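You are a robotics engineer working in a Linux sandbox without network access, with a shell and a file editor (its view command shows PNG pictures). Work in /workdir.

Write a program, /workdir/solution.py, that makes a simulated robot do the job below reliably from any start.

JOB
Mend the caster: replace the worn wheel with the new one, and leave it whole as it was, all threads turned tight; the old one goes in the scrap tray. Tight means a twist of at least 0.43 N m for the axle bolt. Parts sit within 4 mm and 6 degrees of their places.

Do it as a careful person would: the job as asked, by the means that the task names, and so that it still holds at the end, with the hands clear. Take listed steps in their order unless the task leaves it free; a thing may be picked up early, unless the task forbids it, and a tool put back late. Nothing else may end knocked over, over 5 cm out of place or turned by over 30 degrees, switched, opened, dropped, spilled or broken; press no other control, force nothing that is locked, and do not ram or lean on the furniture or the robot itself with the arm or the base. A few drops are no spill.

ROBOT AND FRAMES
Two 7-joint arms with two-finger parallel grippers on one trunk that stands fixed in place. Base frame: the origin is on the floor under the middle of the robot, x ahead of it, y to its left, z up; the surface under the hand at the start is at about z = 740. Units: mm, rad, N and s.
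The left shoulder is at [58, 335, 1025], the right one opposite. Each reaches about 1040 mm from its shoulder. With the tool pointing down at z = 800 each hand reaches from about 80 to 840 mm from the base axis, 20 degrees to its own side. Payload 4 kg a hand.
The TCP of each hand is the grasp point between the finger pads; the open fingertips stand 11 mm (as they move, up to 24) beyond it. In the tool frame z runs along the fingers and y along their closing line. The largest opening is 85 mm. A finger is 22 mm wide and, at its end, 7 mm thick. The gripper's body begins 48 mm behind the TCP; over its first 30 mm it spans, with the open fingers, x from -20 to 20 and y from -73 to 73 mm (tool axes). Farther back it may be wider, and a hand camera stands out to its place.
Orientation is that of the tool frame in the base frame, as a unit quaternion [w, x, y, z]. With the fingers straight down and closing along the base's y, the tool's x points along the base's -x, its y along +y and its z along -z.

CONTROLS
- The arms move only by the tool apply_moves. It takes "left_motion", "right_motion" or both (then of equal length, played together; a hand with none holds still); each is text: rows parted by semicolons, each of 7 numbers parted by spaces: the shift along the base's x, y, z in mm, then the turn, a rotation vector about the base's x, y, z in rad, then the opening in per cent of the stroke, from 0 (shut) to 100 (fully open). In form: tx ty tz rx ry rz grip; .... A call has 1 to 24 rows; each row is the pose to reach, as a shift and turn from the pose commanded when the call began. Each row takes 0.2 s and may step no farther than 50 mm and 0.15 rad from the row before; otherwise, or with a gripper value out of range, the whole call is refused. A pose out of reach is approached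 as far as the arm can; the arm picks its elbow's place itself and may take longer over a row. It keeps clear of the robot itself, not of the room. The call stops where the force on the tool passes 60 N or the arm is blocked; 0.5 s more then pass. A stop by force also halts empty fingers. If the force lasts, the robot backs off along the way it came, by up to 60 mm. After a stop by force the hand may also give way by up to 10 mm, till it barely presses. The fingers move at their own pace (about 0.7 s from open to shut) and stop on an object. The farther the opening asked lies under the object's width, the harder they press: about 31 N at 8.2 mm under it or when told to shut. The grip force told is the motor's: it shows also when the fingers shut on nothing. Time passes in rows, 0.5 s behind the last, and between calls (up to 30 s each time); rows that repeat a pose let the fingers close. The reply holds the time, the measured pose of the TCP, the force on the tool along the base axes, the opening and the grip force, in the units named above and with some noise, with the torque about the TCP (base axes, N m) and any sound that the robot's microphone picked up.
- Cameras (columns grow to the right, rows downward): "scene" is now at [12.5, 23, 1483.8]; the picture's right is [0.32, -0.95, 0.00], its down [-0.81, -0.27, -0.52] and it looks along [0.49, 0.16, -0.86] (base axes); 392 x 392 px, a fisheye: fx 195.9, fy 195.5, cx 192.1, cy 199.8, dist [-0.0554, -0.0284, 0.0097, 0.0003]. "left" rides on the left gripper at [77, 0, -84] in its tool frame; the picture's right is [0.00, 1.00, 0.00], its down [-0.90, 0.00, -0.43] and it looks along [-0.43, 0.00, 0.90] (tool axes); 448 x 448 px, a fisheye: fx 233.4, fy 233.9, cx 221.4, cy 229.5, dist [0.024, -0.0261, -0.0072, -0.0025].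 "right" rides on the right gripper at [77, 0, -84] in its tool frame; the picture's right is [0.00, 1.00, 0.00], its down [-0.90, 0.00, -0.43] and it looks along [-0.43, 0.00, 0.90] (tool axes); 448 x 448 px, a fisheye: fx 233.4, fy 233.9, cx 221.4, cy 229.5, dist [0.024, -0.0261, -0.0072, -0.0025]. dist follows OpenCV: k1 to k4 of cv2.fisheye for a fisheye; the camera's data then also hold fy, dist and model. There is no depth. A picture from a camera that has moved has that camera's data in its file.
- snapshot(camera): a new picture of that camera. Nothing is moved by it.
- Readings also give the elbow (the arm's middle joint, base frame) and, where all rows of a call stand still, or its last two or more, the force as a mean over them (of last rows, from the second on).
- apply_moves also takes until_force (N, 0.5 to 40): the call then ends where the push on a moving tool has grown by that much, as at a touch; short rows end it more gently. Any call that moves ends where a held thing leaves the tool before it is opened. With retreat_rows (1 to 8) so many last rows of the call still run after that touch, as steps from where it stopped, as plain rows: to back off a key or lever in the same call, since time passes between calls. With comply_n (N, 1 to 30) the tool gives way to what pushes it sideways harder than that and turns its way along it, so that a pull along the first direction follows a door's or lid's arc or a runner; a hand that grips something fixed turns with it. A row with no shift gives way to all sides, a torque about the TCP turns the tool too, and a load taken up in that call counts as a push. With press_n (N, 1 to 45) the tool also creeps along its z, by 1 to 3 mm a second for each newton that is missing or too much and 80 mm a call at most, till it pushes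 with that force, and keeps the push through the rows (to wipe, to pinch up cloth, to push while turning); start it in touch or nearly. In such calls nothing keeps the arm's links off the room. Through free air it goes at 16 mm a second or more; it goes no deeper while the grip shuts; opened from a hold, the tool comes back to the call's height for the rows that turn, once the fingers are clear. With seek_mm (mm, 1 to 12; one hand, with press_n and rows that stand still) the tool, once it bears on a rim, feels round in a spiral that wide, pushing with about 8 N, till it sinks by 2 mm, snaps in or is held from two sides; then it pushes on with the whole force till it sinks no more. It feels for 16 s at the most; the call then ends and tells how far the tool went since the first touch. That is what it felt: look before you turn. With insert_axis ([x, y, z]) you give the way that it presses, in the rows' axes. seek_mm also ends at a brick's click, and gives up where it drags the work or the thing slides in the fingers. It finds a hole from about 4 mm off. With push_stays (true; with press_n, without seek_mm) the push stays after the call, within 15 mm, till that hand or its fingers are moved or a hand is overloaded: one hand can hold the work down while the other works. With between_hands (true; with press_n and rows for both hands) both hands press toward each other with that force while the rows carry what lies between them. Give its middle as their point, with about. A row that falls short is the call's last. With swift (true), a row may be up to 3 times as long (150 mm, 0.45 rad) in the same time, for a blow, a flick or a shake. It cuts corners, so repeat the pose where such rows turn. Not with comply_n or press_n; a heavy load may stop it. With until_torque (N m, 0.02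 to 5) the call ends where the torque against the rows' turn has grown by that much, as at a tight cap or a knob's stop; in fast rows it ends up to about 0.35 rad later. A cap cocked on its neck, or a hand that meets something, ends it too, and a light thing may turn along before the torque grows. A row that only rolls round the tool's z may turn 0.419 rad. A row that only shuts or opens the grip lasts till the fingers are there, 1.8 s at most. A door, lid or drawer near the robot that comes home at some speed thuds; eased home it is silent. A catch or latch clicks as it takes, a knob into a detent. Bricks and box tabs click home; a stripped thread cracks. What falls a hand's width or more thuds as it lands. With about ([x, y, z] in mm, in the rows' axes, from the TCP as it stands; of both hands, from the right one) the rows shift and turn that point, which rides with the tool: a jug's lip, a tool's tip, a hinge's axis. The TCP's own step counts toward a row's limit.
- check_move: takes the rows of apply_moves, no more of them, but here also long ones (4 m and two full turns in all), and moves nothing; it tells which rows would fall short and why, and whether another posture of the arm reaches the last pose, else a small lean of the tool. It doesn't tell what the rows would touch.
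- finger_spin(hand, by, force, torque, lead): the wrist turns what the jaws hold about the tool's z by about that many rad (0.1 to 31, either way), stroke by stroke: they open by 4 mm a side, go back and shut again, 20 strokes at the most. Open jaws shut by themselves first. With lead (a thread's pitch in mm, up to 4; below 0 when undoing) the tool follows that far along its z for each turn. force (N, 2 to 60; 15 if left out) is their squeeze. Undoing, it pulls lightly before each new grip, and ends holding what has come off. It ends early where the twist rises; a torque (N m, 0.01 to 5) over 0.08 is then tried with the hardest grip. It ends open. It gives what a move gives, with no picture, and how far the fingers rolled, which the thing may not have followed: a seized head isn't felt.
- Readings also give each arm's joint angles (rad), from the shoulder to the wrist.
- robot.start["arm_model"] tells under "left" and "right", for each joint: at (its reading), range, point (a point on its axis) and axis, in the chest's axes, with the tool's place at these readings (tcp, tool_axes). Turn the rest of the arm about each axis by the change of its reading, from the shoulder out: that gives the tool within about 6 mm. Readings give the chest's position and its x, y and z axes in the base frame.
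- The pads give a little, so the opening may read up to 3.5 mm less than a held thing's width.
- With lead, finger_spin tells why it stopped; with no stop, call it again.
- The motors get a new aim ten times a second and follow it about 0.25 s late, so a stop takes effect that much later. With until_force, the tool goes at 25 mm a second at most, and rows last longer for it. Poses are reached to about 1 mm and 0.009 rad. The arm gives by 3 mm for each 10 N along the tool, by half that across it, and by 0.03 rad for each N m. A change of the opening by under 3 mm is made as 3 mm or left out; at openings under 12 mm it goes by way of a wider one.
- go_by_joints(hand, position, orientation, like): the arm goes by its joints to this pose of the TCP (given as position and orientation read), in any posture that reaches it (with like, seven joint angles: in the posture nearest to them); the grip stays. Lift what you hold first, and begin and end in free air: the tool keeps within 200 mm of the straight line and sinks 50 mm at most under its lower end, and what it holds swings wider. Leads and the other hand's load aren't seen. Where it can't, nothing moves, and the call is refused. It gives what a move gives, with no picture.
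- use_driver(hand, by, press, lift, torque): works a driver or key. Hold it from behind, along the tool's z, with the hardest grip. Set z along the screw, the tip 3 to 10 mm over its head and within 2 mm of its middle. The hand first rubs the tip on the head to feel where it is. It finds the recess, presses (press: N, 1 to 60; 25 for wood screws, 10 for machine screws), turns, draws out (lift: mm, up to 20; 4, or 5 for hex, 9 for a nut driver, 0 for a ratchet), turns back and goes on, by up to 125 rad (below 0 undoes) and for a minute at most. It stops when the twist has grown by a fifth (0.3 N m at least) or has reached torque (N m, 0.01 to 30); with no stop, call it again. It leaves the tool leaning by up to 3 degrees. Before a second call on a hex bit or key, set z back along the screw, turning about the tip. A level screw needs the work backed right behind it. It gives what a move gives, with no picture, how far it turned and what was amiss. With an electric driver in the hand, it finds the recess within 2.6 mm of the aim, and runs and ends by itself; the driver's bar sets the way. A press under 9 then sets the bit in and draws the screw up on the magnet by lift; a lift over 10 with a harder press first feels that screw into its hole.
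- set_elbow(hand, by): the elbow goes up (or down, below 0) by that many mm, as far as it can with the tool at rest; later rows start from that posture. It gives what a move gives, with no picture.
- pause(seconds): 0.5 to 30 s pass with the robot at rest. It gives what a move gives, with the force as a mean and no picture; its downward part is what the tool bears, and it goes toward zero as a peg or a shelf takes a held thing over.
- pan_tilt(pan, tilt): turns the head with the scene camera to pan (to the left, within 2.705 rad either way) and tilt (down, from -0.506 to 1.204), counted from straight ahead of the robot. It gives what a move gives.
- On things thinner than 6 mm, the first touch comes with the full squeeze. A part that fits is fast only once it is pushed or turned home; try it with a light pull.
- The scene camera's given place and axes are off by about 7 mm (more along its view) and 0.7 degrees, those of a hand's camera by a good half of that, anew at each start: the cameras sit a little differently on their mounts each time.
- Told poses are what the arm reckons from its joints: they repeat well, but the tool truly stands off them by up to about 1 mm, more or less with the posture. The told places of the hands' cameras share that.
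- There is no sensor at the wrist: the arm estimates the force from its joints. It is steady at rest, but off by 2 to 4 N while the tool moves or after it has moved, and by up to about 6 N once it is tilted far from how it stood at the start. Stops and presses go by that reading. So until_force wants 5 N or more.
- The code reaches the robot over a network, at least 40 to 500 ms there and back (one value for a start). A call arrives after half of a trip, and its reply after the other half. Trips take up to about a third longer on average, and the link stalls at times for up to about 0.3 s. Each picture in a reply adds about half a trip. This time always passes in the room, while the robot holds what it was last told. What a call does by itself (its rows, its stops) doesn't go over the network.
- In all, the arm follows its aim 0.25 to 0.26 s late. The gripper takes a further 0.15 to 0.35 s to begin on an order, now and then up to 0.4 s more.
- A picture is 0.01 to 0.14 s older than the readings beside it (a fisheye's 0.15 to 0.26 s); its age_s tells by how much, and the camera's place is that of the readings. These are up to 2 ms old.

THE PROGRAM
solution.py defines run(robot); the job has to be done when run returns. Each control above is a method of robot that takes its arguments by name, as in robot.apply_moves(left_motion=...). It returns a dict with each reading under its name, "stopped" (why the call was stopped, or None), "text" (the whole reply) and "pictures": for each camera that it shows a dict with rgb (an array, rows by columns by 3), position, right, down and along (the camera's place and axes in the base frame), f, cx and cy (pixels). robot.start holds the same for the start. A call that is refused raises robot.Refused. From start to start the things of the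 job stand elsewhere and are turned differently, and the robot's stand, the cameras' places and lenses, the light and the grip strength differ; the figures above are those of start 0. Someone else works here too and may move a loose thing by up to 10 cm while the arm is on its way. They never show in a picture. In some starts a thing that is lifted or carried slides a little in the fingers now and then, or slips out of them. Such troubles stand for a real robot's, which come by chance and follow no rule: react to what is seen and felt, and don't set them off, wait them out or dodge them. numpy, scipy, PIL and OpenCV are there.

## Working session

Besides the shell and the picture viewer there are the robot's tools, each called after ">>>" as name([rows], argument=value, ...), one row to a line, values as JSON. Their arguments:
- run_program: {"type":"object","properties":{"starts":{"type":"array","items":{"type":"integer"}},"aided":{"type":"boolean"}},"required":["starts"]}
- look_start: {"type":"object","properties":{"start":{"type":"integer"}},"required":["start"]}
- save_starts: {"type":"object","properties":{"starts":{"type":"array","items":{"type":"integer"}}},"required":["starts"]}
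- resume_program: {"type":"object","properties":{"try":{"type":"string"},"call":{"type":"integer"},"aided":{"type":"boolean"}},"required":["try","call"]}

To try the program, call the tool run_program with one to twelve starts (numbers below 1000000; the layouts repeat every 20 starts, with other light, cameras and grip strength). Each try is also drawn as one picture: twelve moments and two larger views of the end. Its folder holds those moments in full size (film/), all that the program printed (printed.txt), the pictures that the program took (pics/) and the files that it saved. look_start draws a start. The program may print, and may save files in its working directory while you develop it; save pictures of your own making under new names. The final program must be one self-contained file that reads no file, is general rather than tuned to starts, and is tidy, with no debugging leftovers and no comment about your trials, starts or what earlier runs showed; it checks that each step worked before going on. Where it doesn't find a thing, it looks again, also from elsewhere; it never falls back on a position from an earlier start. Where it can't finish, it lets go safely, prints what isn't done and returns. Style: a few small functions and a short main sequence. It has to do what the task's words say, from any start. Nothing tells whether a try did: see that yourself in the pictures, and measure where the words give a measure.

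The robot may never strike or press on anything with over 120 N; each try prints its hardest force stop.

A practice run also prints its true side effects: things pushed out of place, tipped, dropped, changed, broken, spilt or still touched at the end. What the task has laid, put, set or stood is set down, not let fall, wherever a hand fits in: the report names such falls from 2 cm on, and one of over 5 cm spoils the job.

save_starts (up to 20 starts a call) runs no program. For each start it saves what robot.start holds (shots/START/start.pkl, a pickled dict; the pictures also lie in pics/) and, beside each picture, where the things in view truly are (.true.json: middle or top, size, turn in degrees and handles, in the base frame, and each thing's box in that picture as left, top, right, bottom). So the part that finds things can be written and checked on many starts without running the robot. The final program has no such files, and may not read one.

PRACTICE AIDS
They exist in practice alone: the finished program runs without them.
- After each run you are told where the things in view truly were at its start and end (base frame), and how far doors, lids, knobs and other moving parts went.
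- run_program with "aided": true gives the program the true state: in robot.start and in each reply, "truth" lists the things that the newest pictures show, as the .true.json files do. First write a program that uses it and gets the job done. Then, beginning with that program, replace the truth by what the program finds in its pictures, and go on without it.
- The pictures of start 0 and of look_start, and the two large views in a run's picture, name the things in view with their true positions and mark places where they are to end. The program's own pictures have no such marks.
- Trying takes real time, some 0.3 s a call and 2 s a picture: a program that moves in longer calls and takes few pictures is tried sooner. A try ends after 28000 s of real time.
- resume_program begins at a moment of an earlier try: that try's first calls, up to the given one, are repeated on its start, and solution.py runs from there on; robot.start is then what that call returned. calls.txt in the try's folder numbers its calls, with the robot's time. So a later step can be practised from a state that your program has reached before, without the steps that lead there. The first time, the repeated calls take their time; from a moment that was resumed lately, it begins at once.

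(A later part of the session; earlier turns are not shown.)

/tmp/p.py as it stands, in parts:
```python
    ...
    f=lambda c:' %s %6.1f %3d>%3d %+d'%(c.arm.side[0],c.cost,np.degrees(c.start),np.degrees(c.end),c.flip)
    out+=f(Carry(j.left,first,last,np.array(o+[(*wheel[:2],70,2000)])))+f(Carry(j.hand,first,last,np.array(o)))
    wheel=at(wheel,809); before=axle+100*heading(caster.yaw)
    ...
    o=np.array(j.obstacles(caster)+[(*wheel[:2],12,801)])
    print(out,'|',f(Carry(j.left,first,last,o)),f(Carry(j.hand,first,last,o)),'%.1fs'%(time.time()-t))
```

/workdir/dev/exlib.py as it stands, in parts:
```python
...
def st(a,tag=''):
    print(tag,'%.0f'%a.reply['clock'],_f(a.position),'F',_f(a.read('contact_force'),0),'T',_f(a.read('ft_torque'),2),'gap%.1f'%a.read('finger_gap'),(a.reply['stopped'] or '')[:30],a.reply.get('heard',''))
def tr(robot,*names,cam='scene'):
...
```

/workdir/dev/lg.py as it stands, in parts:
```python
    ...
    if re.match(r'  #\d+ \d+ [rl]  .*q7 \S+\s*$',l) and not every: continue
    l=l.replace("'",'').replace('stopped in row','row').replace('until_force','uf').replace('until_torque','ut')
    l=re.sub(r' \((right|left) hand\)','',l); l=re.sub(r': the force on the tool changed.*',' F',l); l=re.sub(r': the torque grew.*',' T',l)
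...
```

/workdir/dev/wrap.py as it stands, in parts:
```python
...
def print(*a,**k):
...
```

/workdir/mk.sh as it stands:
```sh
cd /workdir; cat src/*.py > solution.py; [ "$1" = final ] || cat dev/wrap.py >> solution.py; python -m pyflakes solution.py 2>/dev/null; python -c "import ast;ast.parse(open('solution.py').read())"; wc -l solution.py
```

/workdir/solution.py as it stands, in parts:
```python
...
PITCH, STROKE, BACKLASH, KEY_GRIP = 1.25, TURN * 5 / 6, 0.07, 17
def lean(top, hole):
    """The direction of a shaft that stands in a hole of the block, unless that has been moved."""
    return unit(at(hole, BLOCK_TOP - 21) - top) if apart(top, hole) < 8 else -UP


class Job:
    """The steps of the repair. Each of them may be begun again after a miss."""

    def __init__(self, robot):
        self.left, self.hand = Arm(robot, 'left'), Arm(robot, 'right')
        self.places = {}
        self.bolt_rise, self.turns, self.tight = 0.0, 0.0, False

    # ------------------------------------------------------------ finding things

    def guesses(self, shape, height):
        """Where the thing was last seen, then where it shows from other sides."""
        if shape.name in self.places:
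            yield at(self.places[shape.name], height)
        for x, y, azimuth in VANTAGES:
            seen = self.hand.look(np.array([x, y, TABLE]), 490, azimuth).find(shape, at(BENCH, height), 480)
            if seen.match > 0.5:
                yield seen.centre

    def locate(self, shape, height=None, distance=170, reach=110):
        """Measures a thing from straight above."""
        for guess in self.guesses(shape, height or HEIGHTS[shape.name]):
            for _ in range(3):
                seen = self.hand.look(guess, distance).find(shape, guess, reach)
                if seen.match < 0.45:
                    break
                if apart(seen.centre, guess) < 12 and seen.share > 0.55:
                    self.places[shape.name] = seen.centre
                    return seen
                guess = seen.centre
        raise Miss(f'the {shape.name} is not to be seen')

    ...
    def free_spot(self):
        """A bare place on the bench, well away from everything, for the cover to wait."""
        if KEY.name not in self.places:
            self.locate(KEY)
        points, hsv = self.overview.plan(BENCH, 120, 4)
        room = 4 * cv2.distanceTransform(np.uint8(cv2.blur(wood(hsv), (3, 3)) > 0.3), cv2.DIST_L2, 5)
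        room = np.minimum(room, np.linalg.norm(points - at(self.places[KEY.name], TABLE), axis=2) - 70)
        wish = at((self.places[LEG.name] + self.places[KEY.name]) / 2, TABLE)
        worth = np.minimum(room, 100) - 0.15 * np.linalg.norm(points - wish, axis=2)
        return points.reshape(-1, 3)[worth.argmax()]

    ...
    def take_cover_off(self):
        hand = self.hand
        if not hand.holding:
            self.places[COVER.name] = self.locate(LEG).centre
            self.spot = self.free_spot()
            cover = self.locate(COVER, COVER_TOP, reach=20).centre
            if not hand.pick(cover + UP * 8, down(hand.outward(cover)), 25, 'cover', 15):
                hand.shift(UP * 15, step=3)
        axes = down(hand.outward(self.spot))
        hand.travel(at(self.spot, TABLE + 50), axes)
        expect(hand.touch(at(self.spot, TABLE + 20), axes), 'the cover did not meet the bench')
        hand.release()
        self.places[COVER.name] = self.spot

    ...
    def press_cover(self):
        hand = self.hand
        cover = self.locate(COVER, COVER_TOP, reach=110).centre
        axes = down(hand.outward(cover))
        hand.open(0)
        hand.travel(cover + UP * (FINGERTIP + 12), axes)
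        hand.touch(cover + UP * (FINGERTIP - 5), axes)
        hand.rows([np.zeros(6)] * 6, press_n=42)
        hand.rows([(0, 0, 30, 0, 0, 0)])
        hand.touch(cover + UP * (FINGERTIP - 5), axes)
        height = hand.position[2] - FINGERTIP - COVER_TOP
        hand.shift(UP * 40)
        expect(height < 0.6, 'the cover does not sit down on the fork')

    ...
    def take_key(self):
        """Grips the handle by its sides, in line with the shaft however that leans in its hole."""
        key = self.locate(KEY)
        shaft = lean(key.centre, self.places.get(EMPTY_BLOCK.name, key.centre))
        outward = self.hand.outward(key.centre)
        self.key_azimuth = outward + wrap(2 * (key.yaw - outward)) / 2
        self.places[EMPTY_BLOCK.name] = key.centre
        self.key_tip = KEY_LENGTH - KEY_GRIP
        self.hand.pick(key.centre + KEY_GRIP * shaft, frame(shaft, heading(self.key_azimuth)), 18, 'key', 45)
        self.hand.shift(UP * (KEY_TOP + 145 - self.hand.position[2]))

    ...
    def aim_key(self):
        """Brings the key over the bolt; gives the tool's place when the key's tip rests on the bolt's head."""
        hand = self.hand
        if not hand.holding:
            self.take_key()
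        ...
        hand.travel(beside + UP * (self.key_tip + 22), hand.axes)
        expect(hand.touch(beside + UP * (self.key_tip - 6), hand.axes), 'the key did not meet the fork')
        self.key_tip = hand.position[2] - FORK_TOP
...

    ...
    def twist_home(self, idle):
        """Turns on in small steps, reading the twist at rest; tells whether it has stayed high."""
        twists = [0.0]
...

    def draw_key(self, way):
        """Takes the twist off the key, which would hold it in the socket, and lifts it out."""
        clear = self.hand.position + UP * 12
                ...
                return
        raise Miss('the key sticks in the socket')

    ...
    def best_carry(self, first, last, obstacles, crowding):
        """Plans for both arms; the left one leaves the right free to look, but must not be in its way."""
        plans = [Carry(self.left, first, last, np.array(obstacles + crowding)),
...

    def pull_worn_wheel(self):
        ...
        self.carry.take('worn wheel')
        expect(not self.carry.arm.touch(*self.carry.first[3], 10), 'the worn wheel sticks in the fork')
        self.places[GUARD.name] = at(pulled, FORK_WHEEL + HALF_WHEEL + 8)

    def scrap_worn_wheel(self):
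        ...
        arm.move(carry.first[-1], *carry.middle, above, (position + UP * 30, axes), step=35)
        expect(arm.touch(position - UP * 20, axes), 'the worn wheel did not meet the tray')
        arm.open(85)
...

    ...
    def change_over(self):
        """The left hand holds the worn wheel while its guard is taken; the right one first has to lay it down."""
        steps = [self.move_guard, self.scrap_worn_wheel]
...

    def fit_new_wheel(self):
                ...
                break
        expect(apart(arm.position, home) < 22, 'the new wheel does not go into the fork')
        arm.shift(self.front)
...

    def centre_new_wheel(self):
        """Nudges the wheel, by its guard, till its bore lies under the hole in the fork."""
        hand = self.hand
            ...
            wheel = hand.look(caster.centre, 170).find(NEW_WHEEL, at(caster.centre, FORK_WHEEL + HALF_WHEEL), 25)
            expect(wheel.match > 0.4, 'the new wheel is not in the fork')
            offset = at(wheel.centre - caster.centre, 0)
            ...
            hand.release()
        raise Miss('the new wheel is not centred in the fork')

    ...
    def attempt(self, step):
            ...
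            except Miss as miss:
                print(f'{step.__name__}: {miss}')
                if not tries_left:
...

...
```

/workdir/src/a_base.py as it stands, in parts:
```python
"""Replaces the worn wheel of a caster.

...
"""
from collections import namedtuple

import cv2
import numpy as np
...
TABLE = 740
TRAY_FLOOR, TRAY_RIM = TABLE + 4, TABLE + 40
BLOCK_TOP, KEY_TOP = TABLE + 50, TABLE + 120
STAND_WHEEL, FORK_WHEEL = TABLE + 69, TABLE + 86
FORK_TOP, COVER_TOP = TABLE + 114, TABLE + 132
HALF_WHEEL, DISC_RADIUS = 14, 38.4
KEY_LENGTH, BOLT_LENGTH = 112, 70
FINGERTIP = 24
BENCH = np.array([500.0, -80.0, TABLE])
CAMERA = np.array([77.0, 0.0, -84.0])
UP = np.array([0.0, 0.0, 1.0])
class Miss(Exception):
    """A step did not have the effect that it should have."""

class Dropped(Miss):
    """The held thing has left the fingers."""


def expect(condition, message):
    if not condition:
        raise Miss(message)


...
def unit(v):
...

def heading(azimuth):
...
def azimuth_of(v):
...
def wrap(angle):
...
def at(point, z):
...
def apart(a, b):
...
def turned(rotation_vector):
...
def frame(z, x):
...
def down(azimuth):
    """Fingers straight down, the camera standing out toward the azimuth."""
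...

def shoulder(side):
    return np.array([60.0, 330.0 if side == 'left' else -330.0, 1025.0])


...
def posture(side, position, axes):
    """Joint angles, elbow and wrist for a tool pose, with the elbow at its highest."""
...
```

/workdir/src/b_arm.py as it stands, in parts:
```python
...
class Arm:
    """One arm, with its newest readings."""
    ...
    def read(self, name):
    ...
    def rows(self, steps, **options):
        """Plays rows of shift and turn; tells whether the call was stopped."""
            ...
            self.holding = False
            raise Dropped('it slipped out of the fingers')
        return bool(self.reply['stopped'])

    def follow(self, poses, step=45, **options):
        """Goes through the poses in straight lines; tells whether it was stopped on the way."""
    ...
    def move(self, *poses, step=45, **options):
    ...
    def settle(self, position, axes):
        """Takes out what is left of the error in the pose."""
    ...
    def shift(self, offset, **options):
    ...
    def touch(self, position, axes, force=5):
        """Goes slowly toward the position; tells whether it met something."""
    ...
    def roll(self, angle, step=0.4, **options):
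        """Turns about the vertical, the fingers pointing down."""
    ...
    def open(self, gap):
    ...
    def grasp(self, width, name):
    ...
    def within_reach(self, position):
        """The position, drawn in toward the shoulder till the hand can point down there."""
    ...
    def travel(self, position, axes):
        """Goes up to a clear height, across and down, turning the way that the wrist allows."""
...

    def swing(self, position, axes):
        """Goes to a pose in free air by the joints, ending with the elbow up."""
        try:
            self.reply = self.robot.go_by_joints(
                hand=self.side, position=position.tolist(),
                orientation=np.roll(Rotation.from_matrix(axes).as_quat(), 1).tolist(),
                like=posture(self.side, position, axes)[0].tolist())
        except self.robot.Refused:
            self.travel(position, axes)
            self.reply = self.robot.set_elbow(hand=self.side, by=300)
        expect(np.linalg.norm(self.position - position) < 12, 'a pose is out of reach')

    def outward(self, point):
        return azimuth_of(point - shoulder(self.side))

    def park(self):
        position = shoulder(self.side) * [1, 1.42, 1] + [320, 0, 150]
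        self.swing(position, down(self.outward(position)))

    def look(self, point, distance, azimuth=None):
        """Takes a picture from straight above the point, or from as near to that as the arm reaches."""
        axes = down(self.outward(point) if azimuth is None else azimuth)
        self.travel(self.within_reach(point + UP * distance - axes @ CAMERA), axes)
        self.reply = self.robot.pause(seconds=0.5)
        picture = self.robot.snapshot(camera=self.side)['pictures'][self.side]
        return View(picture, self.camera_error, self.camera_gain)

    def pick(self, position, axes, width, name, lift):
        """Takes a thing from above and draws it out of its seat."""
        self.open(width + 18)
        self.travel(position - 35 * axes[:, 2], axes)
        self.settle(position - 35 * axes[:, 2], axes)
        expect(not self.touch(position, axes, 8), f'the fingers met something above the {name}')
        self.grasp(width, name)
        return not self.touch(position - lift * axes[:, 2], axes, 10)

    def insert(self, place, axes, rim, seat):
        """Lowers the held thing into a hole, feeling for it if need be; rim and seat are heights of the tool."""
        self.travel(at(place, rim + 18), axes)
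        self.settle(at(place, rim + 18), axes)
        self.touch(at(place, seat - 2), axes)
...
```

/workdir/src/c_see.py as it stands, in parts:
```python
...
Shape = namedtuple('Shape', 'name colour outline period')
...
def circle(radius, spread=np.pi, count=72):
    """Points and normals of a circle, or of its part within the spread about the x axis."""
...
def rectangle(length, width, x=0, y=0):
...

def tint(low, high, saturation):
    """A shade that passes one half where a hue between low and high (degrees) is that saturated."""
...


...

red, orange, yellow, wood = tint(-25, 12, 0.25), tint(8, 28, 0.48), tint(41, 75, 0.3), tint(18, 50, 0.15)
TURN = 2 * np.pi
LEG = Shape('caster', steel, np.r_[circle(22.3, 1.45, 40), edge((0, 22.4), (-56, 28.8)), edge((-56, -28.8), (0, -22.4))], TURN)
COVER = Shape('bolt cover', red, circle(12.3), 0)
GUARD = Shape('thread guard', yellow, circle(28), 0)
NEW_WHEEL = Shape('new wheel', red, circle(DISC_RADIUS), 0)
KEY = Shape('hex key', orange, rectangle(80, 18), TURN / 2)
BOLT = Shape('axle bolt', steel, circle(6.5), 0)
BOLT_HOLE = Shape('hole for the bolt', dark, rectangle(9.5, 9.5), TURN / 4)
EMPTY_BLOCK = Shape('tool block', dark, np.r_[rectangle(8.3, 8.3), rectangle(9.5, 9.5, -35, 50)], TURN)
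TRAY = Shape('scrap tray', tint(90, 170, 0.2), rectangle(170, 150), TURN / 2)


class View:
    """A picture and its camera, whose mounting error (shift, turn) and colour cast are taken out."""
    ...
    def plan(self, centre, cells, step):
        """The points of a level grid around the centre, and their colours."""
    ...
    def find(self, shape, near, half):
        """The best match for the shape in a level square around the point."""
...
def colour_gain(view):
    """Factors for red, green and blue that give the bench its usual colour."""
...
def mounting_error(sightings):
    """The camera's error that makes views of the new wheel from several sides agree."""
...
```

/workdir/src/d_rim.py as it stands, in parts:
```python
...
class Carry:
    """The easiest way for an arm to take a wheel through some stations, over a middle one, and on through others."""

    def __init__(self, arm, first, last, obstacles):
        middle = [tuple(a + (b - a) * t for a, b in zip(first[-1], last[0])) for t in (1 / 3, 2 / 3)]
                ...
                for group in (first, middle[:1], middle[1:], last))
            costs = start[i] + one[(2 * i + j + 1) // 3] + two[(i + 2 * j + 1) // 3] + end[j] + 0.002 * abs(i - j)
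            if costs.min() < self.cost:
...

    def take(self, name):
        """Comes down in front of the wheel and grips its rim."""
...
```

View /tmp/m.png

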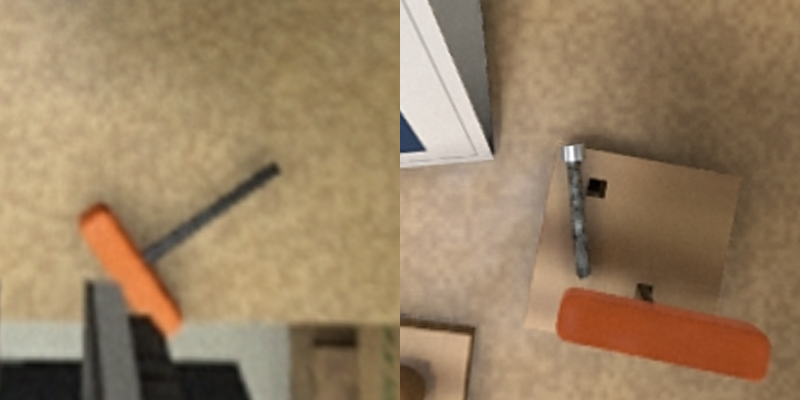

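```bash
cd /workdir && mkdir -p old && cp -r src old/src_035 && python - <<'E'
import re
def sub(f,a,b):
    t=open(f).read(); assert t.count(a)==1,(f,a,t.count(a)); open(f,'w').write(t.replace(a,b))
f='src/a_base.py'
sub(f,"""KEY_LENGTH, BOLT_LENGTH = 112, 70
FINGERTIP = 24
""","""KEY_LENGTH, BOLT_HEAD, PITCH = 112, 8, 1.25
FINGERTIP = 22.5
""")
sub(f,'''class Dropped(Miss):
    """The held thing has left the fingers."""
''','''class GiveUp(Exception):
    """A step has missed too often."""
''')
sub(f,'''def shoulder(side):''','''def slanted(axes):
    """The fingers tilted toward the camera's side, which spares the arm its longest reach."""
    return axes @ turned([0, 0.15, 0])


def nearest_half_turn(azimuth, wish):
    return wish + wrap(2 * (azimuth - wish)) / 2


def shoulder(side):''')

f='src/b_arm.py'
t=open(f).read()
t=t.replace("raise Dropped(","raise Miss(")
i=t.index("    def swing(")
t=t[:i]+'''    def swing(self, position, axes):
        """Goes to a pose in free air by the joints, ending with the elbow up."""
        try:
            self.reply = self.robot.go_by_joints(
                hand=self.side, position=position.tolist(),
                orientation=np.roll(Rotation.from_matrix(axes).as_quat(), 1).tolist(),
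                like=posture(self.side, position, axes)[0].tolist())
        except self.robot.Refused:
            raise Miss('the arm finds no way to a pose') from None
        expect(np.linalg.norm(self.position - position) < 12, 'a pose is out of reach')

    def outward(self, point):
        return azimuth_of(point - shoulder(self.side))

    def over(self, point):
        return down(self.outward(point))

    def park(self):
        position = shoulder(self.side) * [1, 1.42, 1] + [320, 0, 150]
        try:
            self.swing(position, self.over(position))
        except Miss:
            self.travel(position, self.over(position))
            self.reply = self.robot.set_elbow(hand=self.side, by=300)

    def look(self, point, distance, azimuth=None):
        """Takes a picture from straight above the point, or from as near to that as the arm reaches."""
        axes = self.over(point) if azimuth is None else down(azimuth)
        self.travel(self.within_reach(point + UP * distance - axes @ CAMERA), axes)
        self.reply = self.robot.pause(seconds=0.5)
        picture = self.robot.snapshot(camera=self.side)['pictures'][self.side]
        return View(picture, self.camera_error, self.camera_gain)

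    def feel(self, point):
        """Tells how far above the point the shut fingers meet something, and stays there."""
        self.open(0)
        self.travel(point + UP * (FINGERTIP + 20), self.over(point))
        self.touch(point + UP * (FINGERTIP - 6), self.axes)
        return self.position[2] - FINGERTIP - point[2]

    def pick(self, position, axes, width, name):
        """Grips a thing from above."""
        self.open(width + 18)
        self.travel(position - 35 * axes[:, 2], axes)
        self.settle(position - 35 * axes[:, 2], axes)
        self.touch(position, axes, 8)
        expect(np.linalg.norm(self.position - position) < 4, f'the fingers do not get down to the {name}')
        self.grasp(width, name)

    def draw_out(self, offset, height):
        """Draws the held thing gently out of its seat and lifts the hand to the height."""
        start, axes = self.position, self.axes
        if self.touch(start + offset, axes, 10):
            self.touch(start, axes)
            self.release()
            raise Miss('it sticks in its seat')
        self.move((at(self.position, height), axes), step=20)

    def peck(self, place, axes, rim, seat):
        """Lowers the held shaft into a hole, trying spots around the place; rim and seat are heights of the tool."""
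        self.settle(at(place, rim + 18), axes)
        for i in range(25):
            self.touch(at(place + 0.75 * np.sqrt(i) * heading(2.4 * i), seat - 2), axes)
            if self.position[2] < (seat + 3 * rim) / 4:
                return self.release()
            clear = self.position + UP * 4
            self.move((clear, axes), (at(place + 0.75 * np.sqrt(i + 1) * heading(2.4 * (i + 1)), clear[2]), axes))
        raise Miss('it does not go into its hole')

    def insert(self, place, axes, rim, seat):
        self.travel(at(place, rim + 18), axes)
        self.peck(place, axes, rim, seat)

    def spin(self, way):
        """Runs a bolt with the fingers till it is off its thread (way 1) or snug (way -1)."""
        for _ in range(4):
            self.reply = self.robot.finger_spin(hand=self.side, by=-31 * way, lead=-PITCH * way, force=20)
            if self.reply['stopped']:
                break
        self.release()
        self.shift(UP * 60)
        self.swing(self.position, self.over(self.position))

    def release(self):
        self.open(self.read('finger_gap') + 16)
        self.shift(-40 * self.axes[:, 2])

    def back_off(self):
        """Gets clear of the work after a miss. Only what is rightly held stays in the fingers."""
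        upright = self.axes[2, 2] < -0.9
        if not self.holding and self.opening == 0:
            self.open(self.read('finger_gap') + 16)
        if self.position[2] < TABLE + 240 and (upright or not self.holding):
            self.follow([(self.position - 40 * self.axes[:, 2], self.axes)], step=20)
        if not upright and not self.holding:
            self.follow([(at(self.position, TABLE + 240), self.axes)])
            self.park()

    def let_go(self):
        """Sets down what it holds and gets clear."""
        with suppress(Miss, self.robot.Refused):
            if self.holding:
                self.touch(at(self.position, TABLE), self.axes)
                self.release()
        with suppress(Miss, self.robot.Refused):
            self.back_off()


'''
open(f,'w').write(t)
sub('src/a_base.py',"from collections import namedtuple\n","from collections import namedtuple\nfrom contextlib import suppress\n")

f='src/c_see.py'
sub(f,'''def tint(''','''def tee(head, shaft, grip):
    """A lying key or bolt, pointing along x: length and width of its parts, and how far behind the grip the head ends."""
    return np.r_[rectangle(*head, -grip - head[0] / 2)[:60], rectangle(*shaft, shaft[0] / 2 - grip)[np.r_[:40, 60:80]]]


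def tint(''')
sub(f,'''red, orange, yellow, wood = tint(-25, 12, 0.25), tint(8, 28, 0.48), tint(41, 75, 0.3), tint(18, 50, 0.15)
''','''def grey_or_orange(hsv):
    return np.maximum(np.clip(1.5 - hsv[..., 1] / 0.2, 0, 1), orange(hsv))


red, orange, yellow = tint(-25, 12, 0.25), tint(8, 28, 0.48), tint(41, 75, 0.3)
wood, green = tint(18, 50, 0.15), tint(90, 170, 0.2)
''')
sub(f,"tint(90, 170, 0.2), rectangle(170, 150), TURN / 2)\n","""green, rectangle(170, 150), TURN / 2)
SCRAP = Shape('worn wheel', lambda hsv: 1 - green(hsv), circle(49), 0)
FALLEN_KEY = Shape('fallen key', grey_or_orange, tee((18, 80), (94, 6.5), 30), TURN)
FALLEN_BOLT = Shape('fallen bolt', grey_or_orange, tee((8, 13), (62, 8), 14), TURN)
""")
sub(f,"rectangle(*head, -grip - head[0] / 2)[:60]","rectangle(*head, -grip - head[0] / 2)[20:]")

f='src/d_rim.py'
sub(f,"def __init__(self, arm, first, last, obstacles):","def __init__(self, arm, first, last, obstacles, failed):")
sub(f,"""            costs = start[i] +""","""            start += sum(4 * (abs(azimuths - plan.start) < 0.4) for plan in failed if plan.arm is arm)
            costs = start[i] +""")
E
cat > src/e_job.py <<'E'
# ---------------------------------------------------------------- the job

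VANTAGES = [(480, -120, 0.0), (600, -380, 0.0), (560, 130, 0.6), (420, -330, -1.2), (420, 60, 1.6)]
HEIGHTS = {LEG.name: FORK_TOP, NEW_WHEEL.name: STAND_WHEEL + HALF_WHEEL, KEY.name: KEY_TOP, TRAY.name: TRAY_RIM}
KEY_GRIP, TIGHT = 17, 0.78


def lean(top, hole):
    """The direction of a shaft that stands in a hole of the block, unless that has been moved."""
    return unit(at(hole, BLOCK_TOP - 21) - top) if apart(top, hole) < 8 else -UP


class Job:
    """The steps of the repair. Each of them may be begun again after a miss."""

    def __init__(self, robot):
        self.left, self.hand = Arm(robot, 'left'), Arm(robot, 'right')
        self.places, self.failed_carries = {}, []
        self.overview = self.carry = self.key_azimuth = self.front = None
        self.key_tip = KEY_LENGTH - KEY_GRIP

    def attempt(self, step, *arguments):
        for _ in range(4):
            try:
                return step(*arguments)
            except Miss as miss:
                print(f'{step.__name__}: {miss}')
                with suppress(Miss):
                    self.hand.back_off()
                    self.left.back_off()
        raise GiveUp(step.__name__)

    # ------------------------------------------------------------ finding things

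    def guesses(self, shape, height):
        """Where the thing was last seen, then where it shows from other sides."""
        if shape.name in self.places:
            yield at(self.places[shape.name], height)
        for x, y, azimuth in VANTAGES:
            seen = self.hand.look(np.array([x, y, TABLE]), 490, azimuth).find(shape, at(BENCH, height), 480)
            if seen.match > 0.5:
                yield seen.centre

    def sight(self, shape, guess, distance=170, reach=110):
        """Measures a thing near the guess from straight above; None if it is not there."""
        for _ in range(3):
            seen = self.hand.look(guess, distance).find(shape, guess, reach)
            if seen.match < 0.45:
                break
            if apart(seen.centre, guess) < 12 and seen.share > 0.55:
                self.places[shape.name] = seen.centre
                return seen
            guess = seen.centre
        return None

    def locate(self, shape, height=None, distance=170, reach=110):
        for guess in self.guesses(shape, height or HEIGHTS[shape.name]):
            seen = self.sight(shape, guess, distance, reach)
            if seen:
                return seen
        raise Miss(f'the {shape.name} is not to be seen')

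    def survey(self):
        self.left.park()
        x, y, azimuth = VANTAGES[0]
        view = self.hand.look(np.array([x, y, TABLE]), 490, azimuth)
        self.hand.camera_gain = colour_gain(view)
        self.overview = View(view.picture, self.hand.camera_error, self.hand.camera_gain)
        for shape in (LEG, NEW_WHEEL, KEY, TRAY):
            seen = self.overview.find(shape, at(BENCH, HEIGHTS[shape.name]), 480)
            if seen.match > 0.5:
                self.places[shape.name] = seen.centre

    def calibrate(self):
        centre = self.locate(NEW_WHEEL).centre
        views = [self.hand.look(centre, distance, self.hand.outward(centre) + turn)
                 for distance, turn in ((170, -1.5), (260, -1.5), (260, 1.5), (170, 1.5))]
        self.hand.camera_error = mounting_error([(view, view.find(NEW_WHEEL, centre, 30)) for view in views])

    def find_bolt_hole(self):
        self.places[BOLT_HOLE.name] = self.locate(KEY).centre
        self.locate(BOLT_HOLE, BLOCK_TOP, 220, 80)

    def free_spot(self):
        """A bare place on the bench, well away from everything, for the cover to wait."""
        points, hsv = self.overview.plan(BENCH, 120, 4)
        room = 4 * cv2.distanceTransform(np.uint8(cv2.blur(wood(hsv), (3, 3)) > 0.3), cv2.DIST_L2, 5)
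        room = np.minimum(room, np.linalg.norm(points - at(self.places[KEY.name], TABLE), axis=2) - 70)
        wish = at((self.places[LEG.name] + self.places[KEY.name]) / 2, TABLE)
        worth = np.minimum(room, 100) - 0.15 * np.linalg.norm(points - wish, axis=2)
        return points.reshape(-1, 3)[worth.argmax()]

    def obstacles(self, caster):
        """What a level hand has to keep clear of, as upright cylinders: robot, room and work."""
        def beside(x, y, radius, top):
            return (*(caster.centre + turned(UP * caster.yaw) @ (x, y, 0))[:2], radius, top)

        x, y, _ = caster.centre
        return [(0, 0, 60, 2000), (-150, 0, 170, 2000), (60, 330, 60, 1000), (60, -330, 60, 1000),
                (0, 0, 3000, TABLE - 5), (x, y + 1750, 1000, 2000), (x, y - 1750, 1000, 2000), (x + 700, y, 450, 1010),
                beside(-110, 0, 55, FORK_TOP + 6), beside(-30, 45, 5, FORK_TOP), beside(-30, -45, 5, FORK_TOP),
                (*self.places[KEY.name][:2], 60, KEY_TOP), (*self.places[TRAY.name][:2], 100, TRAY_RIM),
                (*self.places[COVER.name][:2], 15, TABLE + 18)]

    # ------------------------------------------------------------ a key or bolt that has fallen

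    def stand_up(self, shape, hole, width, depth, length):
        """Stands the thing in the hole; the depth and length of its shaft count from the tool's point."""
        self.places.pop(shape.name, None)
        self.attempt(self.pick_fallen, shape, width)
        self.attempt(self.stand_in_hole, hole, depth, length)

    def pick_fallen(self, shape, width):
        hand = self.hand
        seen = self.locate(shape, TABLE + 7, 220)
        along = heading(seen.yaw)
        grip, axes = seen.centre - 8 * along, frame(along - UP, along + UP)
        hand.open(width + 22)
        hand.shift(UP * 60)
        hand.swing(grip + UP * 170, axes)
        hand.move((grip + UP * 100, axes))
        expect(hand.touch(grip, axes), 'the fingers did not meet the bench')
        hand.shift(UP * 1.5)
        hand.grasp(width, shape.name)
        hand.move((grip + UP * 280, axes), step=25)

    def stand_in_hole(self, hole, depth, length):
        hand, out = self.hand, heading(self.hand.outward(hole))
        expect(hand.holding, 'it has fallen again')
        place, axes = hole - depth * out, frame(out - UP, -out - UP)
        hand.swing(at(place, TABLE + 280), axes)
        hand.peck(place, axes, hole[2] + length, hole[2] + length - 40)
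        hand.back_off()

    # ------------------------------------------------------------ the cover

    def pull_cover(self):
        """A short tug gets the cover off before the loose holder can follow it."""
        hand = self.hand
        self.places[COVER.name] = self.locate(LEG).centre
        cover = self.locate(COVER, COVER_TOP, reach=20).centre
        hand.pick(cover + UP * 8, hand.over(cover), 25, 'cover')
        hand.rows([(0, 0, 22, 0, 0, 0)])
        if hand.position[2] < COVER_TOP + 24:
            hand.rows([(0, 0, -z, 0, 0, 0) for z in range(2, 23, 4)])
            hand.release()
            raise Miss('the cover sticks')

    def lay_cover_down(self):
        hand = self.hand
        spot = self.places[COVER.name] = self.free_spot()
        if hand.holding:
            hand.travel(at(spot, TABLE + 50), hand.over(spot))
            expect(hand.touch(at(spot, TABLE + 20), hand.axes), 'the cover did not meet the bench')
            hand.release()

    def put_cover_on(self):
        hand = self.hand
        if not hand.holding:
            cover = self.locate(COVER, TABLE + 18, 220).centre
            hand.pick(cover + UP * 8, hand.over(cover), 25, 'cover')
        axle = self.locate(LEG).centre
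        hand.travel(at(axle, COVER_TOP + 32), hand.over(axle))
        hand.settle(at(axle, COVER_TOP + 32), hand.over(axle))
        hand.touch(at(axle, COVER_TOP + 6), hand.over(axle))
        hand.rows([np.zeros(6)] * 3, press_n=8, seek_mm=2)
        hand.release()
        self.places[COVER.name] = axle

    def press_cover(self):
        hand = self.hand
        caster = self.locate(LEG)
        cover = self.locate(COVER, COVER_TOP).centre
        hand.feel(cover)
        hand.rows([np.zeros(6)] * 6, press_n=42)
        if 'snap' not in str(hand.reply.get('heard')):
            hand.rows([(0, 0, -3, 0, 0, 0)] * 3)
        hand.rows([(0, 0, 40, 0, 0, 0)])
        gap = hand.feel(cover) - hand.feel(caster.centre - 32 * heading(caster.yaw))
        hand.shift(UP * 50)
        expect(gap < 0.9, 'the cover does not sit down on the fork')

    # ------------------------------------------------------------ the key

    def find_key(self):
        try:
            return self.locate(KEY)
        except Miss:
            self.stand_up(FALLEN_KEY, self.locate(EMPTY_BLOCK, BLOCK_TOP, 220).centre, 6, 16, 72)
            self.places[KEY.name] = self.places[EMPTY_BLOCK.name]
            return self.locate(KEY)

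    def take_key(self):
        """Grips the handle by its sides, in line with the shaft however that leans in its hole."""
        hand, key = self.hand, self.find_key()
        shaft = lean(key.centre, self.places.get(EMPTY_BLOCK.name, key.centre))
        if self.key_azimuth is None:
            self.key_azimuth = nearest_half_turn(key.yaw, hand.outward(key.centre))
        self.places[EMPTY_BLOCK.name], self.key_tip = key.centre, KEY_LENGTH - KEY_GRIP
        axes = frame(shaft, heading(nearest_half_turn(key.yaw, self.key_azimuth)))
        hand.pick(key.centre + KEY_GRIP * shaft, axes, 18, 'key')
        hand.draw_out(-45 * shaft, KEY_TOP + 145)

    def return_key(self):
        if not self.hand.holding:
            self.take_key()
        hole = self.locate(EMPTY_BLOCK, BLOCK_TOP, 300).centre
        rim = BLOCK_TOP + self.key_tip
        self.hand.insert(hole, down(self.key_azimuth), rim, rim - 42)
        expect(self.sight(KEY, at(hole, KEY_TOP), reach=20), 'the key does not stand in its block')

    def aim_key(self):
        """Brings the key over the bolt; gives the tool's place when the key's tip rests on the bolt's head."""
        hand = self.hand
        if not hand.holding:
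            self.take_key()
        caster = self.locate(LEG, distance=240)
        beside = at(caster.centre - 18 * heading(caster.yaw), FORK_TOP)
        hand.travel(beside + UP * (self.key_tip + 22), hand.axes)
        expect(hand.touch(beside + UP * (self.key_tip - 6), hand.axes), 'the key did not meet the fork')
        self.key_tip = hand.position[2] - FORK_TOP
        head = at(caster.centre, hand.position[2] + BOLT_HEAD)
        hand.move((at(hand.position, head[2] + 10), hand.axes), (head + UP * 10, hand.axes))
        return head

    def stroke(self, head, way, radius):
        """Turns the key in a spiral till it drops into the socket, then turns on; tells whether that did it."""
        hand, limit = self.hand, {'until_torque': 0.3} if way < 0 else {}
        hand.roll(wrap(hand.outward(head) - azimuth_of(hand.axes[:, 0])) - way * 2.2)
        hand.settle(head + UP * 8, hand.axes)
        hand.touch(head - UP * 7, hand.axes)
        idle, stopped = hand.read('ft_torque')[2], False
        if hand.position[2] > head[2] - 3:
            radii = radius * np.minimum(np.arange(1, 25) / 19, np.arange(23, -1, -1) / 5)
            spiral = [(*r * heading(i * TURN / 7), 0, 0, way * 0.12 * (i + 1)) for i, r in enumerate(radii)]
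            stopped = hand.rows(spiral, press_n=4, **limit)
        if hand.position[2] > head[2] - 3:
            return False
        stopped = stopped or hand.roll(way * 1.5, 0.15, **limit)
        return way > 0 or stopped and self.twist_home(idle)

    def twist_home(self, idle):
        """Turns on in small steps, reading the twist at rest; tells whether it has stayed high."""
        twists = [0.0]
        while len(twists) < 20 and np.mean(twists[-2:]) < TIGHT:
            self.hand.roll(-0.04)
            twists.append(self.hand.read('ft_torque')[2] - idle)
        self.hand.roll(0.1)
        return np.mean(twists[-2:]) >= TIGHT

    def draw_key(self, way):
        """Takes the twist off the key, which would hold it in the socket, and lifts it out."""
        clear = self.hand.position + UP * 12
        for _ in range(4):
            self.hand.roll(-way * 0.05)
            if not self.hand.touch(clear, self.hand.axes, 7):
                return self.hand.shift(UP * 30)
        raise Miss('the key sticks in the socket')

    def turn_bolt(self, way):
        for radius in (2, 2, 3.25, 3.25, 4.5):
            done = self.stroke(self.aim_key(), way, radius)
            self.draw_key(way)
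            if done:
                return
        raise Miss('the key does not turn the bolt')

    def loosen_bolt(self):
        self.turn_bolt(1)

    def tighten_bolt(self):
        self.turn_bolt(-1)

    # ------------------------------------------------------------ the bolt

    def bolt_is_in_fork(self):
        return self.hand.feel(self.locate(LEG).centre) > BOLT_HEAD / 2

    def rescue_bolt(self):
        """Sees to it that a bolt which is neither held nor in the block stands in the fork."""
        if not self.bolt_is_in_fork():
            self.stand_up(FALLEN_BOLT, self.places[LEG.name], 8, 20, 56)

    def park_bolt(self):
        hand = self.hand
        if not hand.holding:
            self.rescue_bolt()
            axle = self.places[LEG.name]
            hand.pick(axle + UP * 25, hand.over(axle), 13, 'bolt')
            hand.spin(1)
            axle = self.locate(LEG).centre
            hand.pick(axle + UP * 26, slanted(hand.over(axle)), 13, 'bolt')
            hand.draw_out(UP * 20, FORK_TOP + 111)
        hole = self.locate(BOLT_HOLE, BLOCK_TOP, 260).centre
        hand.insert(hole, slanted(hand.over(hole)), BLOCK_TOP + 83, BLOCK_TOP + 41)
        expect(self.sight(BOLT, hole + UP * 28, 200, 15), 'the bolt does not stand in the block')

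    def put_bolt_in(self):
        hand = self.hand
        if not hand.holding:
            bolt = self.sight(BOLT, self.places[BOLT.name], 200)
            if not bolt:
                return self.rescue_bolt()
            shaft = lean(bolt.centre, self.places[BOLT_HOLE.name])
            hand.pick(bolt.centre - 7 * shaft, slanted(frame(shaft, heading(hand.outward(bolt.centre)))), 13, 'bolt')
            hand.draw_out(-45 * shaft, FORK_TOP + 110)
        axle = self.locate(LEG, distance=200).centre
        return hand.insert(axle, slanted(hand.over(axle)), FORK_TOP + 77, FORK_TOP + 28)

    def run_bolt_down(self):
        hand = self.hand
        axle = self.locate(LEG).centre
        hand.pick(axle + UP * (hand.feel(axle + UP * BOLT_HEAD) + BOLT_HEAD + 16), hand.over(axle), 13, 'bolt')
        hand.spin(-1)
        expect(hand.feel(axle + UP * BOLT_HEAD) < 2.5, 'the bolt does not take its thread')

    # ------------------------------------------------------------ the wheels

    def take_wheel(self, name, first, last, obstacles, crowding):
        """Plans for both arms; the left one leaves the right free to look, but must not be in its way."""
        plans = [Carry(self.left, first, last, np.array(obstacles + crowding), self.failed_carries),
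                 Carry(self.hand, first, last, np.array(obstacles), self.failed_carries)]
        plans[1].cost += 1
        self.carry = min(plans, key=lambda plan: plan.cost)
        self.failed_carries.append(self.carry)
        self.hand.park()
        self.carry.take(name)
        self.failed_carries.clear()

    def pull_worn_wheel(self):
        tray = at(self.locate(TRAY, distance=280).centre, TRAY_FLOOR + 43)
        wheel = self.locate(NEW_WHEEL).centre
        caster = self.locate(LEG)
        axle = at(caster.centre, FORK_WHEEL)
        pulled = axle + 85 * heading(caster.yaw)
        first = [(axle + UP * 150, 0, 40), (axle, 0, 40), (axle, 0, 0), (pulled, 0, 0), (pulled + UP * 110, 0.1, 0)]
        last = [(tray + UP * 130, 0.7, 0), (tray, 0.7, 8), (tray + UP * 60, 0.7, 70)]
        self.take_wheel('worn wheel', first, last, self.obstacles(caster) + [(*wheel[:2], 50, wheel[2])],
                        [(*wheel[:2], 70, 2000)])
        if self.carry.arm.touch(*self.carry.first[3], 10):
            self.carry.arm.touch(*self.carry.first[2])
            self.carry.arm.open(46)
            raise Miss('the worn wheel sticks in the fork')
        self.places[GUARD.name] = at(pulled, FORK_WHEEL + HALF_WHEEL + 8)

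    def scrap_worn_wheel(self):
        carry, arm = self.carry, self.carry.arm
        above, (position, axes), away = carry.last
        if arm.holding:
            if arm is self.left:
                self.hand.park()
            arm.move(carry.first[-1], *carry.middle, above, (position + UP * 30, axes), step=35)
            expect(arm.touch(position - UP * 20, axes), 'the worn wheel did not meet the tray')
            arm.open(85)
            arm.move((arm.position - 60 * axes[:, 2], axes), away, step=20)
            arm.shift(UP * 70)
            arm.park()
        tray = at(self.places[TRAY.name], TRAY_FLOOR + HALF_WHEEL)
        wheel = self.hand.look(tray, 280).find(SCRAP, tray, 60)
        expect(wheel.match > 0.45, 'the worn wheel is not in the tray')
        if arm is self.hand:
            self.places[GUARD.name] = wheel.centre + UP * (HALF_WHEEL + 8)

    def move_guard(self):
        hand = self.hand
        if not hand.holding:
            guard = self.locate(GUARD, self.places[GUARD.name][2], 210, 60).centre
            azimuth = self.carry.start + np.pi if self.left.holding else hand.outward(guard)
            hand.pick(guard + UP * 13, down(azimuth), 56, 'guard')
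            hand.draw_out(UP * 24, FORK_TOP + 100)
        hub = self.locate(NEW_WHEEL, distance=215).centre
        hand.insert(hub, hand.over(hub), hub[2] + 41, hub[2] + 21)
        self.places[GUARD.name] = hub

    def change_over(self):
        """The left hand holds the worn wheel while its guard is taken; the right one first has to lay it down."""
        steps = [self.move_guard, self.scrap_worn_wheel]
        for step in steps if self.carry.arm is self.left else steps[::-1]:
            self.attempt(step)

    def take_new_wheel(self):
        caster = self.locate(LEG)
        wheel = at(self.locate(GUARD, STAND_WHEEL + HALF_WHEEL + 8).centre, STAND_WHEEL)
        self.front, axle = heading(caster.yaw), at(caster.centre, FORK_WHEEL)
        before = axle + 100 * self.front
        first = [(wheel + UP * 160, 0.1, 40), (wheel, 0.1, 40), (wheel, 0.1, 0), (wheel + UP * 110, 0.1, 0)]
        last = [(before + UP * 95, 0.04, 0), (before, 0.04, 0), (axle, 0.04, 0),
                (axle, 0.04, 40), (axle + UP * 150, 0.04, 40)]
        self.take_wheel('new wheel', first, last, self.obstacles(caster) + [(*wheel[:2], 12, wheel[2] - 8)], [])
        self.carry.arm.shift(UP * 20, step=6)
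        self.carry.arm.move(self.carry.first[-1], *self.carry.middle, self.carry.last[0], step=35)

    def fit_new_wheel(self):
        """The wheel with its guard barely passes between the legs, so the hand tries it at several heights."""
        if not self.carry.arm.holding:
            self.take_new_wheel()
        arm, (home, axes) = self.carry.arm, self.carry.last[2]
        arm.move((home + 100 * self.front + UP * 3, axes), step=30)
        arm.touch(home + 66 * self.front + UP * 3, axes, 8)
        for i in range(12):
            rise = UP * 0.7 * ((i + 1) // 2) * (1 if i % 2 else -1)
            arm.move((home + 60 * self.front + rise, axes))
            arm.touch(home - 4 * self.front + rise, axes, 6)
            if apart(arm.position, home) < 22:
                arm.shift(self.front)
                arm.open(46)
                arm.move(self.carry.last[3], step=12)
                arm.move(self.carry.last[4], step=30)
                return arm.park()
        raise Miss('the new wheel does not go into the fork')

    def centre_new_wheel(self):
        """Nudges the wheel, by its guard, till its bore lies under the hole in the fork."""
        hand = self.hand
        for tolerance in (1.0, 1.3, 1.6, 2.0):
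            caster = self.locate(LEG)
            wheel = hand.look(caster.centre, 170).find(NEW_WHEEL, at(caster.centre, FORK_WHEEL + HALF_WHEEL), 25)
            expect(wheel.match > 0.4, 'the new wheel is not in the fork')
            if apart(wheel.centre, caster.centre) < tolerance:
                return
            front = heading(caster.yaw)
            grip = caster.centre + front * ((wheel.centre - caster.centre) @ front) + UP * 7.5
            axes = down(nearest_half_turn(caster.yaw, hand.outward(caster.centre)))
            hand.pick(grip, axes, 56, 'guard')
            hand.touch(at(caster.centre, grip[2]), axes, 8)
            hand.release()
        raise Miss('the new wheel is not centred in the fork')

    def clear_away(self):
        self.hand.park()


def run(robot):
    job = Job(robot)
    steps = [job.survey, job.calibrate, job.find_bolt_hole,
             job.pull_cover, job.lay_cover_down, job.loosen_bolt, job.return_key, job.park_bolt,
             job.pull_worn_wheel, job.change_over, job.fit_new_wheel, job.centre_new_wheel,
             job.put_bolt_in, job.run_bolt_down, job.tighten_bolt, job.return_key,
             job.put_cover_on, job.press_cover, job.clear_away]
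    for number, step in enumerate(steps):
        try:
            job.attempt(step)
        except (GiveUp, robot.Refused):
            job.hand.let_go()
            job.left.let_go()
            print('Not done:', ', '.join(rest.__name__.replace('_', ' ') for rest in steps[number:]))
            return
E
sh mk.sh; sed -i 's/Carry(j.left,first,last,np.array(o+\[(\*wheel\[:2\],70,2000)\]))/Carry(j.left,first,last,np.array(o+[(*wheel[:2],70,2000)]),[])/; s/Carry(j.hand,first,last,np.array(o))/Carry(j.hand,first,last,np.array(o),[])/; s/first,last,o))/first,last,o,[]))/g' /tmp/p.py; cp /tmp/p.py dev/p.py; python dev/p.py | cut -c30-150
```

```text
1017 solution.py
 l    1.3 220>250 -1 r    2.5 165>200 -1 |  l    2.0 180>220 -1  r    5.7 245>310 -1 0.5s
9| l    4.6  85> 75 +1 r    4.8 150>195 -1 |  l    8.7 180>215 +1  r    9.0 140>150 +1 0.5s
8| l    1.9 200>235 -1 r    1.9 140>185 -1 |  l    2.5 170>200 +1  r    2.3 130>140 +1 0.5s
8| l    0.8 205>239 -1 r    0.7 170>185 -1 |  l    1.0 175>210 -1  r    1.0 140>170 +1 0.5s
3| l   11.2  70> 85 +1 r    2.7 305>230 +1 |  l    5.3 195>210 -1  r    3.7 270>305 -1 0.5s
4| l    0.7 185>225 -1 r    0.8 150>170 -1 |  l    0.9 155>185 +1  r    1.0 125>145 +1 0.5s
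0| l    1.3 210>230 -1 r    1.0 160>185 -1 |  l    1.6 165>210 +1  r    1.3 135>160 +1 0.5s
8| l    0.8 205>245 -1 r    0.7 170>185 -1 |  l    1.0 190>210 +1  r    1.7 135>170 +1 0.5s
8| l    1.4 205>235 -1 r    1.5 155>195 -1 |  l    2.3 190>205 +1  r    1.5 239>270 -1 0.5s
8| l    1.3 205>245 -1 r    1.2 155>190 -1 |  l    1.7 165>210 +1  r    1.6 145>155 +1 0.5s
 l    1.0 220>250 -1 r    0.9 175>200 -1 |  l    1.6 195>220 -1  r    1.4 145>175 +1 0.5s
 l    0.9 205>245 -1 r    0.7 175>200 -1 |  l    1.1 180>210 -1  r    1.1 150>175 -1 0.5s
8| l    5.7 200>239 -1 r    1.5 145>180 -1 |  l    9.7 105>100 +1  r    1.9 119>145 +1 0.5s
3| l    1.2 185>225 +1 r    0.9 140>165 -1 |  l    1.6 150>185 +1  r    1.2 119>140 +1 0.5s
8| l    1.4 195>239 -1 r    1.3 140>190 -1 |  l    2.8 140>195 +1  r    1.6 125>140 +1 0.5s
8| l    7.5  70> 80 -1 r    1.1 150>180 -1 |  l    7.1 190>195 -1  r    1.9 125>145 +1 0.5s
0| l    2.1 205>245 -1 r    2.0 145>190 +1 |  l    3.3 165>205 +1  r    2.5 125>145 +1 0.5s
8| l    2.5 215>239 -1 r    1.9 160>200 -1 |  l    4.5 170>215 -1  r    3.0 125>160 +1 0.5s
0| l    0.7 185>220 +1 r    0.7 155>170 -1 |  l    0.9 160>185 +1  r    1.0 150>150 +1 0.5s
3| l    4.3 215>245 +1 r   10.0 150>195 -1 |  l    7.4 185>215 +1  r    8.4 255>310 -1 0.5s
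```

```bash
cd /workdir && sed -i 's/(0, 0, 60, 2000), (-150, 0, 170, 2000), /(0, 0, 60, 2000), /' src/e_job.py && sh mk.sh && cat > dev/sum.py <<'E'
import sys,re,glob
# sum.py NNN : one line per run: misses, pecks, strokes, sounds
for d in sorted(glob.glob(f'/workdir/runs/{sys.argv[1]}_*'),key=lambda x:int(x.split('start')[1])):
    t=open(d+'/log.txt').read(); out=[]
    for name,body in re.findall(r'== (\w+) \d+\n(.*?)(?=\n== |\Z)',t,re.S):
        n5=len(re.findall(r"'until_force': 5\}",body)); n6=len(re.findall(r"'until_force': 6\}",body))
        if name in('return_key','park_bolt','move_guard','put_bolt_in'): 
            n=n5-(name=='park_bolt')
            if n>1: out.append(f'{name}:{n}')
        if name in('loosen_bolt','tighten_bolt'):
            n=body.count('see caster')
            if n>1: out.append(f'{name}:{n}')
        if name=='fit_new_wheel' and n6>1: out.append(f'fit:{n6}')
        if name=='centre_new_wheel': out.append('nudge:%d'%(body.count('see new wheel')-1))
        if name=='tighten_bolt': out.append('tz%.2f'%max(map(float,re.findall(r'tz(-?[\d.]+)',body))))
    print(d.split('_start')[1],*out,*re.findall(r'heard=(\w+)',t),'|',*[x[:70]+';' for x in re.findall(r'!! (.*)',t) if x!='end'])
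E
```

```text
1017 solution.py
```

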